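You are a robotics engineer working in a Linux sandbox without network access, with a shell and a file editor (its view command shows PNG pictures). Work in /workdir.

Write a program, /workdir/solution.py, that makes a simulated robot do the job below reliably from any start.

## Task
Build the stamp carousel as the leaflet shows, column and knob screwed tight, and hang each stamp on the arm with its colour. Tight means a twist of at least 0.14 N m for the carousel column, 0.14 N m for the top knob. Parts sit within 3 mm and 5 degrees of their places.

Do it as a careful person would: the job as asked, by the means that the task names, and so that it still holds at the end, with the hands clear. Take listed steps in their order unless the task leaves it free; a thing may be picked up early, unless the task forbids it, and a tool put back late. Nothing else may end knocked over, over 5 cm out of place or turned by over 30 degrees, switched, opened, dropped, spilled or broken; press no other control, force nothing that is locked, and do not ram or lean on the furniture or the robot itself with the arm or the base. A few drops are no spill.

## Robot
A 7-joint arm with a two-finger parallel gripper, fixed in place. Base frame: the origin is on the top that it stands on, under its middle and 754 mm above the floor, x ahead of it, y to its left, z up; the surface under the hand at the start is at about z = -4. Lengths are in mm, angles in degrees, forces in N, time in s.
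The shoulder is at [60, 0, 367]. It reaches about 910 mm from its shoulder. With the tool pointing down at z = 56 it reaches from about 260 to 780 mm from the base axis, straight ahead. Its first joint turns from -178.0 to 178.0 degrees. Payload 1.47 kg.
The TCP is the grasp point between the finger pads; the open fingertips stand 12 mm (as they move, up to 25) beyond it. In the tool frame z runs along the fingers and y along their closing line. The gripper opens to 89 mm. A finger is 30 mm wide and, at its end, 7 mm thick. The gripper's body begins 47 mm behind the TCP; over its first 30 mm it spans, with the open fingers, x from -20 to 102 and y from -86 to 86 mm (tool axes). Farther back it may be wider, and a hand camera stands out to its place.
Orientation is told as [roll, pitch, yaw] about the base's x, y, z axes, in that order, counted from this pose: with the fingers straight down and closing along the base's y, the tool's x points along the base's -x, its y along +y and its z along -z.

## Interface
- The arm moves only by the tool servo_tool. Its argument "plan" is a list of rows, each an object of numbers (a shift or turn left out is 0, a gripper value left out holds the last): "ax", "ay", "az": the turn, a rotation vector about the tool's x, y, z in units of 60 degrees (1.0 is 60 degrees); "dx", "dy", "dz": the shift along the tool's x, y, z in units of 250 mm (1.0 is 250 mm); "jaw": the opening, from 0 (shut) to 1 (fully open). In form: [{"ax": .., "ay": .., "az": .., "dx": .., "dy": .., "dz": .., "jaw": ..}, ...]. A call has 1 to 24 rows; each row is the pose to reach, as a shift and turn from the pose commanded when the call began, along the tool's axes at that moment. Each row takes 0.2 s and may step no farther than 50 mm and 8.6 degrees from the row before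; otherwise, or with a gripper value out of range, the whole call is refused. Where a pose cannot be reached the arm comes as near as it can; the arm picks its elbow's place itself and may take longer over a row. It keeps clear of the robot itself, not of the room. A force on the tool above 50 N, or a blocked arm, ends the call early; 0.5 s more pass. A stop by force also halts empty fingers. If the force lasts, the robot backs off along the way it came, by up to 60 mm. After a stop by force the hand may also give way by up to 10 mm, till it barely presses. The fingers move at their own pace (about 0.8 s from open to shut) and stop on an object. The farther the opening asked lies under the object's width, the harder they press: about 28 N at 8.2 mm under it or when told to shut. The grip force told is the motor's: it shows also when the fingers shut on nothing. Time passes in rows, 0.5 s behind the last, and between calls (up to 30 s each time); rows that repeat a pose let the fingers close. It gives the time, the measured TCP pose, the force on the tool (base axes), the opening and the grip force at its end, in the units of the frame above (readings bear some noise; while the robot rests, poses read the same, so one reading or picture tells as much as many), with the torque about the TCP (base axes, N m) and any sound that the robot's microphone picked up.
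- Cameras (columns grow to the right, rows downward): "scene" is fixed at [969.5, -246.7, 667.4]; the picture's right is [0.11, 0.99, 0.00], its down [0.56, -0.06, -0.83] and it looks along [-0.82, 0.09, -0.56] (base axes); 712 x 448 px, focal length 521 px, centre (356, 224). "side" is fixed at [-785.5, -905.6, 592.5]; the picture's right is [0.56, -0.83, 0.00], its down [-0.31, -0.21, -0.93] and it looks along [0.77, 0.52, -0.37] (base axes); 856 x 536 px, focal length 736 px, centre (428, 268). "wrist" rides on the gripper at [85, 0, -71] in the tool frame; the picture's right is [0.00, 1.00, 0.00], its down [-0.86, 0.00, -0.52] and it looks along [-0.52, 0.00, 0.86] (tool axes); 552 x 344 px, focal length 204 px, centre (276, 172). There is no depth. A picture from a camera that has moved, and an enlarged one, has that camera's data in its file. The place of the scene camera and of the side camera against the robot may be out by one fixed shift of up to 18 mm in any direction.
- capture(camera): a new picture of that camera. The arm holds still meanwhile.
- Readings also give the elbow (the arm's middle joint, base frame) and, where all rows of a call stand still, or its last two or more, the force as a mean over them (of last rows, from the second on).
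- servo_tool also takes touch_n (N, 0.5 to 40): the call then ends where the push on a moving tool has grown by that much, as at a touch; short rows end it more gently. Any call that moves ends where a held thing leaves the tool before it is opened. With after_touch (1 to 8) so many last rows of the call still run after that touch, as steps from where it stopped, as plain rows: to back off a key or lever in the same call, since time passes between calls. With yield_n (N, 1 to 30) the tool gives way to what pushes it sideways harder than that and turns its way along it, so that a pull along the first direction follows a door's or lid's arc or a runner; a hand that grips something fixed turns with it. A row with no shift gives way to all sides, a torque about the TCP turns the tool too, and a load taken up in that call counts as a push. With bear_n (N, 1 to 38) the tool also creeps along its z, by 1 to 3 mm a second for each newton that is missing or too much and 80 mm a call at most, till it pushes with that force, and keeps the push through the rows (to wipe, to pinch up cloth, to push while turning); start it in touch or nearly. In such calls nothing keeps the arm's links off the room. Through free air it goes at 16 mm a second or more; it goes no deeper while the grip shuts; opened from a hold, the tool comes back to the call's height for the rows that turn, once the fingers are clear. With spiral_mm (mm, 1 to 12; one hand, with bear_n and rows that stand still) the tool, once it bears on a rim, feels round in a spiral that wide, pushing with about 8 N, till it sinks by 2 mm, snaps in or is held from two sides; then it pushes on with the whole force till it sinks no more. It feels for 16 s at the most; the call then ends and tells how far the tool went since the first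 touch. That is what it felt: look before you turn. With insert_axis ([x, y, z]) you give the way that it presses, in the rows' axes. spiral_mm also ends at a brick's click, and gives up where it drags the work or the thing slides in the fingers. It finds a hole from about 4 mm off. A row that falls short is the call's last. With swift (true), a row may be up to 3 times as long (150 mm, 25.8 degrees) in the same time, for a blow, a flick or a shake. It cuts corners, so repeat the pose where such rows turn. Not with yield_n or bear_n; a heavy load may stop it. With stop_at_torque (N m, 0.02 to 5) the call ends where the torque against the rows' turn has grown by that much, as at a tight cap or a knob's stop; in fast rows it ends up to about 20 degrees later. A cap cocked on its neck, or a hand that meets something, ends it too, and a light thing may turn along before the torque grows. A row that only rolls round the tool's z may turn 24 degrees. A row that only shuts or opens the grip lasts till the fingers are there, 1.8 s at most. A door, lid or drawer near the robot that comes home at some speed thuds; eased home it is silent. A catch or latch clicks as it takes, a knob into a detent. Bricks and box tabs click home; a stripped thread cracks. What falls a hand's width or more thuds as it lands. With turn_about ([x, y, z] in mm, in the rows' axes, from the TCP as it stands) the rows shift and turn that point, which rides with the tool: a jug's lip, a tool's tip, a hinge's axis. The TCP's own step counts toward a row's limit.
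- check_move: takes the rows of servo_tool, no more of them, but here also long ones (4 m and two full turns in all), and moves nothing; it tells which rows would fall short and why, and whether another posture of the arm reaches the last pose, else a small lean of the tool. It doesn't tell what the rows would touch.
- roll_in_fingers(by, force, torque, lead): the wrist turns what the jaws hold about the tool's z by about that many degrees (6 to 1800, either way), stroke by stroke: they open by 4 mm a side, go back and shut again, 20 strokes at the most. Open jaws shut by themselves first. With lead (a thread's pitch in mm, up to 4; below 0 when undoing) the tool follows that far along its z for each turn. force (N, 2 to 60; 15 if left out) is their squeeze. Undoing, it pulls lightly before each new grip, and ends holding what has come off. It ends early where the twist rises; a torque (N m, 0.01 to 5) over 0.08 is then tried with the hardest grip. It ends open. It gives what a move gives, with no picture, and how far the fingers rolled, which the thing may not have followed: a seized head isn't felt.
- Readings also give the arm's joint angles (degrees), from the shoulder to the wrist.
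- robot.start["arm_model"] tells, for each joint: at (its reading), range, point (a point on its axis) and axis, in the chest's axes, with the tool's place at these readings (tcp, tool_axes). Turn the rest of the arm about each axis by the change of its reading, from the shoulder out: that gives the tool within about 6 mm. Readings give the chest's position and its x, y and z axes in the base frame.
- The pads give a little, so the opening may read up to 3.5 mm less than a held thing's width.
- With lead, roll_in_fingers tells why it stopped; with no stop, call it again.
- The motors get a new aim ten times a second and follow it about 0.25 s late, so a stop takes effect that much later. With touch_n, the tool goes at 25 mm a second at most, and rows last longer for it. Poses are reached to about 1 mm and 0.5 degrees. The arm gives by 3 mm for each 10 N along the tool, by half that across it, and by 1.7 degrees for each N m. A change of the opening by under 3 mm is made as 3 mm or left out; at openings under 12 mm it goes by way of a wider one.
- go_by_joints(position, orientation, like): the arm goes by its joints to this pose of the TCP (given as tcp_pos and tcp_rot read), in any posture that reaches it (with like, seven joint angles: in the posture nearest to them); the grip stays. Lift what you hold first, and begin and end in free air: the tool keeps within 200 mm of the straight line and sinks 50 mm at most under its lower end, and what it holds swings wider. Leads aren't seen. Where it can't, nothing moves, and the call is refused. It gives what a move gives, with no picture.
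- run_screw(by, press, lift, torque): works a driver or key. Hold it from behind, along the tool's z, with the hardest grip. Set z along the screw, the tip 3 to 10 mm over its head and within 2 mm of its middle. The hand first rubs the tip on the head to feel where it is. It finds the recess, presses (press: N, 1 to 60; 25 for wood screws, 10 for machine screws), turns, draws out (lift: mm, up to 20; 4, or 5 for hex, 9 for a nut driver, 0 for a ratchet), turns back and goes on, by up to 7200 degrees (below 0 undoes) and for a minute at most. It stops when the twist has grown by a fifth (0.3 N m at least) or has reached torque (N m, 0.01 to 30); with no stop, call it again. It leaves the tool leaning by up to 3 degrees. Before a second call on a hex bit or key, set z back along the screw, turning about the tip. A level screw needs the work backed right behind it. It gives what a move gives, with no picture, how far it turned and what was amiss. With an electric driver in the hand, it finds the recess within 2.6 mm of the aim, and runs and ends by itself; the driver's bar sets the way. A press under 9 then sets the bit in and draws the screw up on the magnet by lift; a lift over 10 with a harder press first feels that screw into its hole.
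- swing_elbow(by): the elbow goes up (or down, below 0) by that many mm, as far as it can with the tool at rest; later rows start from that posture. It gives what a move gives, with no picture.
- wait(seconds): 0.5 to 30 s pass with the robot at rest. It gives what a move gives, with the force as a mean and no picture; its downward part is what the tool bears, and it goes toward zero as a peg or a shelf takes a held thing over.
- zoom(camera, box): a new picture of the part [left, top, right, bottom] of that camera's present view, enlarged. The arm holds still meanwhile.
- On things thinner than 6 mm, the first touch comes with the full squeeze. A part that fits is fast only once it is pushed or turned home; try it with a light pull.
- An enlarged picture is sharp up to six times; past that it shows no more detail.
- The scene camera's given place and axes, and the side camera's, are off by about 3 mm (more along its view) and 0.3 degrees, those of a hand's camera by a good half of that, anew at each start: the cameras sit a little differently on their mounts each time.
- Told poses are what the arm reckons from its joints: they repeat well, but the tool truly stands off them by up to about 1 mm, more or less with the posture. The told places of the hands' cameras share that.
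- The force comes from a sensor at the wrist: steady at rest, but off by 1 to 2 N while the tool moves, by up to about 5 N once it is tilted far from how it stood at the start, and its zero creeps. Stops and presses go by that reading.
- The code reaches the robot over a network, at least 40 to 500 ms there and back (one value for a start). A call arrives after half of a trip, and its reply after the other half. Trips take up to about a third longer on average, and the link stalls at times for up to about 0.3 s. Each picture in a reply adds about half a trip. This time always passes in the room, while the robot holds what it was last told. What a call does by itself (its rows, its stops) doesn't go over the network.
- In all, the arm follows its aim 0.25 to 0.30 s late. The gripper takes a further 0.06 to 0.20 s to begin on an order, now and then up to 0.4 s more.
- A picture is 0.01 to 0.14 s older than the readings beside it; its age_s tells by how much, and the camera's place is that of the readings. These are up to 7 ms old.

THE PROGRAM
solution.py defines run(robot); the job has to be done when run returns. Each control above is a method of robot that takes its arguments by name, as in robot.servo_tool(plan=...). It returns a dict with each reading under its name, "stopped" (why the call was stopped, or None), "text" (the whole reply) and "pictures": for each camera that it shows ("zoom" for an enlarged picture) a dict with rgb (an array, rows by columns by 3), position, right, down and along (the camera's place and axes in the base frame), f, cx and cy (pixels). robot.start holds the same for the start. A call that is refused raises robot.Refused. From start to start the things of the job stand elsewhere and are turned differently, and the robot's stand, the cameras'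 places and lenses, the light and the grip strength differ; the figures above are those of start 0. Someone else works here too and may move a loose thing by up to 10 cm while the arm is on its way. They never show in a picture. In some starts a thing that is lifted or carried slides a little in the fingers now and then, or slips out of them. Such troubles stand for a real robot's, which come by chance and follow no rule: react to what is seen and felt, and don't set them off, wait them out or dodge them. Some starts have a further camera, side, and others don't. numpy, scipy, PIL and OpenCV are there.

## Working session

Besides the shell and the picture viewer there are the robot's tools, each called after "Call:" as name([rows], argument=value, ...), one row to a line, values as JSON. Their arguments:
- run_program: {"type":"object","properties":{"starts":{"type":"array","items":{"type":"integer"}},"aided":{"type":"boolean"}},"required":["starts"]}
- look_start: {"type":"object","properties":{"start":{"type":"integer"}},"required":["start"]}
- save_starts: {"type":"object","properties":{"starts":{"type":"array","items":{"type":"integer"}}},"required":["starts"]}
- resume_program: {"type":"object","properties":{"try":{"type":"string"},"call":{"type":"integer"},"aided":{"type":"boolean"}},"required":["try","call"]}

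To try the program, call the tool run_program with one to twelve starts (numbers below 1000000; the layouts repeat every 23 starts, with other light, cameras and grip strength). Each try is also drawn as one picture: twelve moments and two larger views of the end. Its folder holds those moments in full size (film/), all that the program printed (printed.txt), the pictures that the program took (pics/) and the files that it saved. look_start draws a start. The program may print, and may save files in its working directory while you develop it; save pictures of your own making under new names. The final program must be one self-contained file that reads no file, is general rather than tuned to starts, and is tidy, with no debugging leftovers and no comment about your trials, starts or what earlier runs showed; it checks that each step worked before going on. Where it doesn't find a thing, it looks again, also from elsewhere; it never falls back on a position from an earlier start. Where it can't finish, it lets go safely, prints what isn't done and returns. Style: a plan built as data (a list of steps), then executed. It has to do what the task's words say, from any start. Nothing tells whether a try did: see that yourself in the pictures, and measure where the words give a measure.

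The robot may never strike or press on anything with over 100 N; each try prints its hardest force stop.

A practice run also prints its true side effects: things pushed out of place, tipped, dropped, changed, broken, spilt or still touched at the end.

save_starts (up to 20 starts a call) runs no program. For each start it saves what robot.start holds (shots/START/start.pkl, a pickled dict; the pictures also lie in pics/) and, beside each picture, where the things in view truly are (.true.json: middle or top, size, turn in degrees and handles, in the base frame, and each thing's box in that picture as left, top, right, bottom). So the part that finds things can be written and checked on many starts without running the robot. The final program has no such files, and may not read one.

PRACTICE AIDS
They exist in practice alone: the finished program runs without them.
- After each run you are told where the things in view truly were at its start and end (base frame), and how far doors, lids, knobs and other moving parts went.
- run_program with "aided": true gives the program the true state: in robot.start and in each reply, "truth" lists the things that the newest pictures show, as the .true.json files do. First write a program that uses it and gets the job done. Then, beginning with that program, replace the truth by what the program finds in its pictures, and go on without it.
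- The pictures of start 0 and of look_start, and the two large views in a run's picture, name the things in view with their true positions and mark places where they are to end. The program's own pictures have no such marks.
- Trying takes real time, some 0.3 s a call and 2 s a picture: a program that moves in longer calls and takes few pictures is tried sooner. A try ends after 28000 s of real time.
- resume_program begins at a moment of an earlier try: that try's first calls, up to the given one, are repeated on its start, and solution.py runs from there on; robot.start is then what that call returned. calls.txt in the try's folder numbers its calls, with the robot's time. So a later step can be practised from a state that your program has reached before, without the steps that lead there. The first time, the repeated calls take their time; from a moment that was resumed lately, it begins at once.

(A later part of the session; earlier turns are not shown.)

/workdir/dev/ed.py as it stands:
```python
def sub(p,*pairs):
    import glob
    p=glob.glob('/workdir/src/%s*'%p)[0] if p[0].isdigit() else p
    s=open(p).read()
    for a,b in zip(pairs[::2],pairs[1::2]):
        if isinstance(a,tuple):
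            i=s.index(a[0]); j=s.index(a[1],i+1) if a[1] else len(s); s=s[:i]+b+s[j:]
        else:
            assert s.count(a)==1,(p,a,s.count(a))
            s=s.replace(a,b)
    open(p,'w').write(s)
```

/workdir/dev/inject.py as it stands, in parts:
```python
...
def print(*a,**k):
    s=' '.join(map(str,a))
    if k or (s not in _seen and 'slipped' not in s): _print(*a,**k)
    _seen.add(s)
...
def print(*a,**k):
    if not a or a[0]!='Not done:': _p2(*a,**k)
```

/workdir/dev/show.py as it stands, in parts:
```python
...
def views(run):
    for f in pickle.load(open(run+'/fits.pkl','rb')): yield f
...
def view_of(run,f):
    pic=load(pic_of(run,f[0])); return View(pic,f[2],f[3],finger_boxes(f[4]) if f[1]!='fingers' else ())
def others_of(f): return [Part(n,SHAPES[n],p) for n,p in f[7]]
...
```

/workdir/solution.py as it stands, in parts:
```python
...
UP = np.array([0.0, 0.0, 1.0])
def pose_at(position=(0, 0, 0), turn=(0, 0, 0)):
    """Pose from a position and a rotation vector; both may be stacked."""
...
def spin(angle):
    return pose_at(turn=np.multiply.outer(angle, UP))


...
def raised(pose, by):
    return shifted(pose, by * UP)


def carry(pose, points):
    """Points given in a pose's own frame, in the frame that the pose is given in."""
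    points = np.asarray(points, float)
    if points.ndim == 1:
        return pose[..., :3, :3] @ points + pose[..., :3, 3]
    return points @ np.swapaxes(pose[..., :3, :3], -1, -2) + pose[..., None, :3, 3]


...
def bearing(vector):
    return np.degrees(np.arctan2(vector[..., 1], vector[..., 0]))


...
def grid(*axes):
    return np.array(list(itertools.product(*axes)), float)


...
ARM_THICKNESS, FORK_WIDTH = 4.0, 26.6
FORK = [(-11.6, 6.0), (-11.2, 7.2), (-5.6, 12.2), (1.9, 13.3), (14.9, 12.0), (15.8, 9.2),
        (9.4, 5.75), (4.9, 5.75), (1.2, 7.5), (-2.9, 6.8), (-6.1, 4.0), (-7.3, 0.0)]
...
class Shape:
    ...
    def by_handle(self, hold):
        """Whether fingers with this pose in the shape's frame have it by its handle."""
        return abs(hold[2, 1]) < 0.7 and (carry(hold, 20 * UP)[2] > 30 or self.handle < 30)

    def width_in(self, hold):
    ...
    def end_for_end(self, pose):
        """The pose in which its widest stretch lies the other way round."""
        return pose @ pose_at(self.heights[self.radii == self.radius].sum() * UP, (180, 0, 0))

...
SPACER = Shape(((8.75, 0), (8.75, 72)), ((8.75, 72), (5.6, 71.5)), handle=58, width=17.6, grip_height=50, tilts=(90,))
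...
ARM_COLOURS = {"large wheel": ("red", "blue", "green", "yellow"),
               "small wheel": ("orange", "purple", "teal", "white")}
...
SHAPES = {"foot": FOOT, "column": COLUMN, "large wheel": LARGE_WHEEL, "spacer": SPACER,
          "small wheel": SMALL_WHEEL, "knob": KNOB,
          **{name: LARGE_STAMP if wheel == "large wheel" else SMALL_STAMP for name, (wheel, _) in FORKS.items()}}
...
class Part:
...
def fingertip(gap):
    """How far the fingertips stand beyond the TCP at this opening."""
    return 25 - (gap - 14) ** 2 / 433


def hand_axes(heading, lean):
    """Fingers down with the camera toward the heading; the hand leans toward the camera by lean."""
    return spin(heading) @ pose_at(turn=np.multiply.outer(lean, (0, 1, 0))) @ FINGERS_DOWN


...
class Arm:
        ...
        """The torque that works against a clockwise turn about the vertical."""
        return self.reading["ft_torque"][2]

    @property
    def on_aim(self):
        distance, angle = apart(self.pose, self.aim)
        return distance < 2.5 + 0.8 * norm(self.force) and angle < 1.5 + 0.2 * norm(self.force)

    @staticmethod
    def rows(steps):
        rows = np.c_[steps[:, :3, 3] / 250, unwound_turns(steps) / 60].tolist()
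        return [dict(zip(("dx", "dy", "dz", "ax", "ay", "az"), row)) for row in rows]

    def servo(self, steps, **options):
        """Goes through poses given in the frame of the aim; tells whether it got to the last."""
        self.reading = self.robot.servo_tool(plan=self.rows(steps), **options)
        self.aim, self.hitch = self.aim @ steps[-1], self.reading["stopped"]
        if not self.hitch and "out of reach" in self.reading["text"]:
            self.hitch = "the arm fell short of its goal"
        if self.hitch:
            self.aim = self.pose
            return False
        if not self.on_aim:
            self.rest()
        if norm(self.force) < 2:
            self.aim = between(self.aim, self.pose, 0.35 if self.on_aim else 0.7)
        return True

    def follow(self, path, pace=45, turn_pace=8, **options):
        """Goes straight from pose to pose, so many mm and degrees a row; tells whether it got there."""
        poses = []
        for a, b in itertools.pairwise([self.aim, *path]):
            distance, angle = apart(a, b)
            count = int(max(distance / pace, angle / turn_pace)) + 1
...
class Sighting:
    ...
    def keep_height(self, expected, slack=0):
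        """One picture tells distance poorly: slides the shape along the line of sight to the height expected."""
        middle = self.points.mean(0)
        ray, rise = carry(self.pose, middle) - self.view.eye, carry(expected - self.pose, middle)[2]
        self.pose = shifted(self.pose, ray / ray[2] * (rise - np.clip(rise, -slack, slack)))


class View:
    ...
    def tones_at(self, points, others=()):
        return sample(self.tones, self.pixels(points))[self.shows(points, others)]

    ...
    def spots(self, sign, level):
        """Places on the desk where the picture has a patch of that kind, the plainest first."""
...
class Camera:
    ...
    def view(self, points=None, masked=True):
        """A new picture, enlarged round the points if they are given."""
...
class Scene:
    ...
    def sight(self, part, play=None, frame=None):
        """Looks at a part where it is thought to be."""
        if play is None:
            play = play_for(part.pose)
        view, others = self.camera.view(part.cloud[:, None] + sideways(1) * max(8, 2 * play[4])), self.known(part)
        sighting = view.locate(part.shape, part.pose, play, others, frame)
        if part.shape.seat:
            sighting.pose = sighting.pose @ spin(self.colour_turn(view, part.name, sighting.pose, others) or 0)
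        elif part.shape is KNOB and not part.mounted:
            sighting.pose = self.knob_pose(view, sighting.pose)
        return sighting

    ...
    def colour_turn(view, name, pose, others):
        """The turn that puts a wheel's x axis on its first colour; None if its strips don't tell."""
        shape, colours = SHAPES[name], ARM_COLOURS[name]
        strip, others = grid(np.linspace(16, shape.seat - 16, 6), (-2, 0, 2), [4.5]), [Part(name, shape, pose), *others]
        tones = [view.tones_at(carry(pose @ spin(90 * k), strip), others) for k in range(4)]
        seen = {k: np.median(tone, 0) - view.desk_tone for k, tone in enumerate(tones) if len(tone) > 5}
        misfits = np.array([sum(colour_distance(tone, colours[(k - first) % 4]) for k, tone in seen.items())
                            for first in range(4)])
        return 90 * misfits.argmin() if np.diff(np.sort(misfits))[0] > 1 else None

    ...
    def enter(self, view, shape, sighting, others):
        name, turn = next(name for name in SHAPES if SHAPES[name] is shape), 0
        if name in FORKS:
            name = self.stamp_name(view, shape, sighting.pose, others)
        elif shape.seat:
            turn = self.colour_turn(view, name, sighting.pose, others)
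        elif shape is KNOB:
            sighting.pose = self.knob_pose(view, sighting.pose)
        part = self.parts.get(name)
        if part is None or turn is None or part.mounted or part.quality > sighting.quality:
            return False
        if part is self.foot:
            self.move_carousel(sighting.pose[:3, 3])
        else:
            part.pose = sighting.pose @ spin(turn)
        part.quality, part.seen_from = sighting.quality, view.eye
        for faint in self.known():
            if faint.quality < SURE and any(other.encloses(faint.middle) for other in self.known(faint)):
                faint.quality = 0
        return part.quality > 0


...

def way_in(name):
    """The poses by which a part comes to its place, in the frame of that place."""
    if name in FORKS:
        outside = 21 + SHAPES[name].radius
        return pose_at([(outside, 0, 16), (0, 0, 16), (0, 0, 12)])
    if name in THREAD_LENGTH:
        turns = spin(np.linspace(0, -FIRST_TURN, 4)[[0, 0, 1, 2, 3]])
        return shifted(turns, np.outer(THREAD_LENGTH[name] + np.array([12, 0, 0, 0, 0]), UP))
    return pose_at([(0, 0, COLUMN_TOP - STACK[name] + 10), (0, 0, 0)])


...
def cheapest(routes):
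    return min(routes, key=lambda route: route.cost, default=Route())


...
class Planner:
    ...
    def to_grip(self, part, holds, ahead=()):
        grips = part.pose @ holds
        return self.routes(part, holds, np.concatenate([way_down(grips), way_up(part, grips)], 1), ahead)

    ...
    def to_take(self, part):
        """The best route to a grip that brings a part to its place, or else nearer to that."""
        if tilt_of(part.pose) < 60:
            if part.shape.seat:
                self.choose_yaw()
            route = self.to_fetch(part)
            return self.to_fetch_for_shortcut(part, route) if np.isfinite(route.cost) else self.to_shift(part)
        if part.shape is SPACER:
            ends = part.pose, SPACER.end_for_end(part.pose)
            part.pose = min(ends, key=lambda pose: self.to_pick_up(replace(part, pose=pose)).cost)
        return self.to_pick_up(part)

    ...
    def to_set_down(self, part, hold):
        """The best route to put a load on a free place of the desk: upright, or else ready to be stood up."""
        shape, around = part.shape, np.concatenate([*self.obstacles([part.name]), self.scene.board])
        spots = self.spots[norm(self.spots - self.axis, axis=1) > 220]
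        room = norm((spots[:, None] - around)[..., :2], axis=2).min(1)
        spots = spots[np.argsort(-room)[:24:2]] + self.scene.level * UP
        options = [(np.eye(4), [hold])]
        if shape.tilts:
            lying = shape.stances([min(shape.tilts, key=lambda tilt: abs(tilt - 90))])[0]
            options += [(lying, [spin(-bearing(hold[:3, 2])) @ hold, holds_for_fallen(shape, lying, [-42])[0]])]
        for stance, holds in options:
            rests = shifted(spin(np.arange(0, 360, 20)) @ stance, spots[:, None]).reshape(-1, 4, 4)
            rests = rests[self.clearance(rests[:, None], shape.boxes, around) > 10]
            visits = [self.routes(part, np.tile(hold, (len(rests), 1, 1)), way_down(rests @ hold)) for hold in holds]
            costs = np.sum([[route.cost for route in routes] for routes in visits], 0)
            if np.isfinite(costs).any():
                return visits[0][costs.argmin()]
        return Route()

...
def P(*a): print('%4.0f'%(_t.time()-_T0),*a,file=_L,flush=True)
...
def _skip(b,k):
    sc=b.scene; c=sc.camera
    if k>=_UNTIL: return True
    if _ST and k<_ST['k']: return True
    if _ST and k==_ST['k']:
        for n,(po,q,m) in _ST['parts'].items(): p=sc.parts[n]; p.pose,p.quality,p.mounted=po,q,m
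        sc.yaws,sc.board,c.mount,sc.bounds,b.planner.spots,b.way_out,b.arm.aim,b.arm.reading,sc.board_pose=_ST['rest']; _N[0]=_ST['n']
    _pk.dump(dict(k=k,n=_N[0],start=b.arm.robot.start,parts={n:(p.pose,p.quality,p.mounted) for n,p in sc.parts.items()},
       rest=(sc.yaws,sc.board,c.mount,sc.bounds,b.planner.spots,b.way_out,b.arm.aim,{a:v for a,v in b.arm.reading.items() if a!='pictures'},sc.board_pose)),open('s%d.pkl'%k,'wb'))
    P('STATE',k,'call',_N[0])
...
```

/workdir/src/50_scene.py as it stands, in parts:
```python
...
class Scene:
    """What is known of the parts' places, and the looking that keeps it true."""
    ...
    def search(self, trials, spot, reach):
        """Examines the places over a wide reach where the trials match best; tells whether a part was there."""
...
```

View /workdir/dev/a.png

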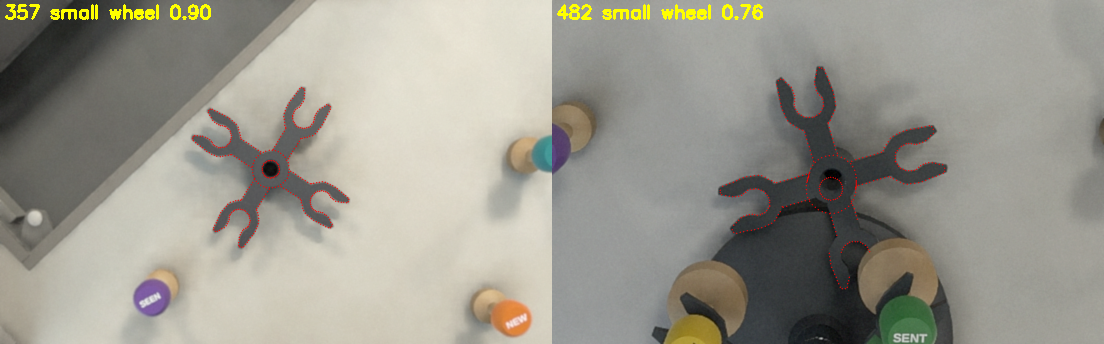

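```bash
cd /workdir/dev; python - <<'E'
from ed import sub
sub('20',"        return abs(hold[2, 1]) < 0.7 and (carry(hold, 20 * UP)[2] > 30 or self.handle < 30)\n",
"        tips = carry(hold, 20 * UP)\n        return abs(hold[2, 1]) < 0.7 and norm(tips[:2]) < 30 and (tips[2] > 30 or self.handle < 30)\n")
sub('50',('''    @staticmethod
    def colour_turn(''','''        misfits = np.array'''),'''    @staticmethod
    def strip_tones(view, name, pose, others):
        """The colours of those arms of a wheel that can be seen, by their numbers."""
        shape = SHAPES[name]
        strip, others = grid(np.linspace(16, shape.seat - 16, 6), (-2, 0, 2), [4.5]), [Part(name, shape, pose), *others]
        tones = [view.tones_at(carry(pose @ spin(90 * k), strip), others) for k in range(4)]
        return {k: np.median(tone, 0) - view.desk_tone for k, tone in enumerate(tones) if len(tone) > 5}

    def shows_underside(self, view, name, pose, others):
        """From below, a wheel's arms are all dark and plain."""
        tones = np.array([*self.strip_tones(view, name, pose, others).values()])
        P('UNDERSIDE', tones.round(2).tolist())  #DEV
        return len(tones) > 2 and tones.max() < -0.3 and np.ptp(tones - tones.mean(1, keepdims=True), 0).max() < 0.12

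    def colour_turn(self, view, name, pose, others):
        """The turn that puts a wheel's x axis on its first colour; None if its strips don't tell."""
        seen, colours = self.strip_tones(view, name, pose, others), ARM_COLOURS[name]
''',
'''        elif shape.seat:
            turn = self.colour_turn''','''        elif shape.seat and self.shows_underside(view, name, sighting.pose, others):
            sighting.pose = shape.end_for_end(sighting.pose)
            sighting.keep_height(raised(sighting.pose, shape.height))
        elif shape.seat:
            turn = self.colour_turn''')
sub('60','''def way_in(name):''','''def holds_by_fork(shape):
    """The same for a wheel that is upside down: by one of its forks, with the hand leaning far out."""
    hands = hand_axes(180, np.arange(-60, -40, 5)) @ pose_at((6 - fingertip(FORK_WIDTH)) * UP)
    forks = spin(np.arange(0, 360, 90)) @ pose_at((shape.seat + 6, 0, ARM_THICKNESS / 2), (180, 0, 0))
    return (forks[:, None] @ hands).reshape(-1, 4, 4)


def way_in(name):''',
'''        if part.shape is SPACER:
            ends''','''        if part.shape.seat:
            return cheapest(self.to_grip(part, holds_by_fork(part.shape)))
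        if part.shape is SPACER:
            ends''',
'''        """The best route to put a load on a free place of the desk: upright, or else ready to be stood up."""
''','''        """The best route to put a load on a free place of the desk: upright, or else ready to be stood up.

        A wheel that hangs by one fork is stood on the opposite one, leaning so that it settles right side up.
        """
''',
'''        spots = spots[np.argsort(-room)[:24:2]] + self.scene.level * UP
''','''        spots = spots[np.argsort(-room)[:np.clip(np.sum(room > shape.radius + 15), 1, 24):2]] + self.scene.level * UP
''',
'''        for stance, holds in options:
''','''        elif not shape.by_handle(hold):
            edge = np.array([shape.seat + max(FORK)[0], 0, 0])
            options = [(pose_at(-edge, (0, -72, 0)) @ pose_at(edge, -bearing(hold[:3, 3]) * UP), [hold])]
        for stance, holds in options:
''')
E
cd ..; ./mk 035_start163/s9.pkl 10; sed -i "s/; _N\[0\]=_ST\['n'\]/; _N[0]=_ST['n']; b.arm.rest(); b.arm.aim=b.arm.pose; b.way_out=[raised(b.arm.pose,150)]; [setattr(p,'seen_from',p.middle+400*UP) for p in sc.parts.values()]/" solution.py
```

```text
(no output)
```

Call:
resume_program(try="035_start163", call=349, aided=true)

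```text
start 163: the program ran to its end; ended at 805 s after 67 calls; force stops 0; side effects: none; picture: runs/041_start163/film.png
truly, at the start (base frame, mm): carousel foot middle [269.0, -98.0, 12.0], turned -85.0 degrees; spacer tube middle [168.0, 275.0, 46.0], turned -83.0 degrees; round stamp middle [210.0, -593.0, 31.0], turned 99.0 degrees; round stamp middle [169.0, -210.0, 31.0], turned -121.0 degrees; round stamp middle [82.0, -272.0, 31.0], turned -162.0 degrees; round stamp middle [267.0, -599.0, 31.0], turned -163.0 degrees; large wheel middle [216.0, 121.0, 9.0], turned -73.0 degrees; round stamp middle [237.0, -340.0, 31.0], turned -100.0 degrees; round stamp middle [386.0, -164.0, 31.0], turned -99.0 degrees; round stamp middle [309.0, -417.0, 31.0], turned 173.0 degrees; round stamp middle [319.0, -477.0, 31.0], turned 119.0 degrees; small wheel middle [351.0, -279.0, 9.0], turned -179.0 degrees; carousel column middle [108.0, 267.0, 110.0], turned -83.0 degrees; top knob middle [57.0, 285.0, 8.0], turned -37.0 degrees; leaflet middle [479.0, 163.0, 130.0], turned -85.0 degrees; peg board middle [168.0, 275.0, 13.0], turned -83.0 degrees
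truly, at the end (base frame, mm): carousel foot middle [269.0, -100.0, 12.0], turned -83.0 degrees; spacer tube middle [269.0, -100.0, 151.0], turned -55.0 degrees; round stamp middle [294.0, -159.0, 84.0], turned -4.0 degrees; round stamp middle [328.0, -75.0, 84.0], turned -160.0 degrees; round stamp middle [244.0, -40.0, 84.0], turned -38.0 degrees; round stamp middle [210.0, -125.0, 84.0], turned -33.0 degrees; large wheel middle [269.0, -100.0, 104.0], turned -67.0 degrees; round stamp middle [237.0, -340.0, 31.0], turned -100.0 degrees; round stamp middle [386.0, -164.0, 31.0], turned -99.0 degrees; round stamp middle [309.0, -417.0, 31.0], turned 173.0 degrees; round stamp middle [319.0, -477.0, 31.0], turned 119.0 degrees; small wheel middle [269.0, -100.0, 198.0], turned -68.0 degrees; carousel column middle [269.0, -100.0, 118.0], turned -57.0 degrees; top knob middle [57.0, 285.0, 8.0], turned -37.0 degrees; leaflet middle [479.0, 163.0, 130.0], turned -85.0 degrees
truly, parts that move: neighbouring cable flap turns from 0 (shut) to 105 (open) degrees: 90.8 at the start, 90.8 to 90.8 on the way, 90.8 at the end
slide on the small wheel - the small wheel cannot go to its place as it was held
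```

```bash
cd /workdir; ./ll 041_start163 "STEP" 400 130 | grep -E "UNDER|route|STOP|heard|fit.* small wheel q 0.[6-9]|SETD" | sed 's/ F .*gap/ g/; s/ yaw.* E/ E/' | head -18; cat > dev/u1.py <<'E'
from show import *
A=[]
for run in sorted(glob.glob('/workdir/runs/03[56]_*')+glob.glob('/workdir/runs/040_*')):
    n=0
    for f in views(run):
        if 'wheel' in f[1] and f[10]>.7 and f[9][2,3]<30 and (f[2]@f[3])[2,3]>450 and n<8:
            n+=1;T=np.array([*Scene.strip_tones(view_of(run,f),f[1],f[9],others_of(f)).values()])
            if len(T)>2: A.append((np.ptp(T-T.mean(1,keepdims=True),0).max().round(2),T.max().round(2)))
A=np.array(sorted(A)); print(len(A),A[:16].T)
E
cd dev; python u1.py
```

```text
route small wheel cost 6.0 lean -0 [-17. -15. -24. 128. -7. 66. 51.]
fit #341 small wheel q 0.80 [406 -267 5.8] tilt 1.8 E [0.8 5.5 7.8] tt 180 ty -159.0
UNDERSIDE [[-1.090000033378601,-1.0499999523162842,-0.9200000166893005],[-1.1100000143051147,-1.059999942779541,-0.930000007152557
route small wheel cost 27 lean 45 [-102. 44. 72. 90. -9. 109. -134.]
fit #344 small wheel q 0.91 [404 -268 17. ] tilt 178 E [-0.4 4.4 -3. ] tt 180 ty -159.0
fit #350 small wheel q 0.91 [404 -269 18] tilt 179 E [-0.7 3.2 -1.8] tt 180 ty -159.0
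fit #352 small wheel q 0.87 [404 -270. 18] tilt 179 E [-0.6 3.1 -1.3] tt 180 ty -159.0
SETDOWN
route small wheel cost 0.1 lean 45 [-76. 20. 0. 99. 4. 123. 4.]
#361 [148,-290,102] g 26 {t3} STOP row 10: touch
route small wheel cost 12 lean 45 [-7. -35. -55. 133. -35. 64. 36.]
fit #372 small wheel q 0.92 [148 -281 -6.1] tilt 0.5 E [0.9 5.1 -4.1] tt 0 ty 10.0
UNDERSIDE [[-0.03999999910593033,-0.6100000143051147,-1.2300000190734863],[-0.800000011920929,-1.0800000429153442,-0.4099999964237
route small wheel cost 8.6 lean -0 [-21. -26. -45. 131. -19. 69. -66.]
fit #374 small wheel q 0.92 [149. -283 -6.6] tilt 0.4 E [1. 3.2 -4.6] tt 0 ty 10.0
fit #380 small wheel q 0.95 [146 -286 -5.1] tilt 0.2 E [-1.9 0.7 -3.1] tt 0 ty 10.0
fit #382 small wheel q 0.93 [145 -286 -4.2] tilt 0.1 E [-2.5 0.3 -2.2] tt 0 ty 10.0
fit #388 small wheel q 0.89 [242 -174 231] tilt 0.4 E [0. 1.9 -3.4] tt 1 ty -42.0
145 [[ 0.01  0.01  0.02  0.02  0.02  0.03  0.52  0.59  0.7   0.71  0.72  0.73  0.77  0.78  0.79  0.8 ]
 [-1.07 -1.05 -1.04 -0.88 -0.87 -1.06  0.18 -0.09 -0.02 -0.01  0.28  0.07  0.01 -0.01 -0.06 -0.03]]
```

```bash
cd /workdir; sed -i 's/keepdims=True), 0).max() < 0.12/keepdims=True), 0).max() < 0.2/' src/50_scene.py; python - <<'E'
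import glob,re,numpy as np
for d in sorted(glob.glob('runs/035_*')):
    L=open(d+'/log.txt').read().split('\n'); E=[]
    for a,l in zip(L,L[1:]):
        m=re.search(r'stamp q 0\.[89].* E \[(.*?)\] tt 0',l)
        if m and "touch_n': 6" in a: E.append(np.array(m.group(1).split(),float))
    print(d[-3:],len(E),np.hypot(*np.array(E).T[:2]).round(1)[:8],[l[5:50] for l in L if 'CAL' in l])
E
./mk
```

```text
154 4 [1.6 1.  1.7 0.7] ['CAL True [-1.03 -0.34  5.16]']
158 4 [0.3 0.9 0.2 0.8] ['CAL True [1.04 0.36 2.44]']
159 10 [0.7 0.1 0.1 0.1 0.  0.6 0.6 0.8] ['CAL True [-2.22  1.07  2.13]']
160 8 [0.7 0.4 0.8 0.7 0.8 0.7 0.4 0.4] ['CAL True [-1.79  1.4   0.34]']
163 3 [0.4 1.4 2.6] ['CAL True [-1.33  1.12  4.4 ]']
172 4 [0.2 1.5 1.5 0.6] ['CAL True [-1.28 -1.59  1.  ]']
```

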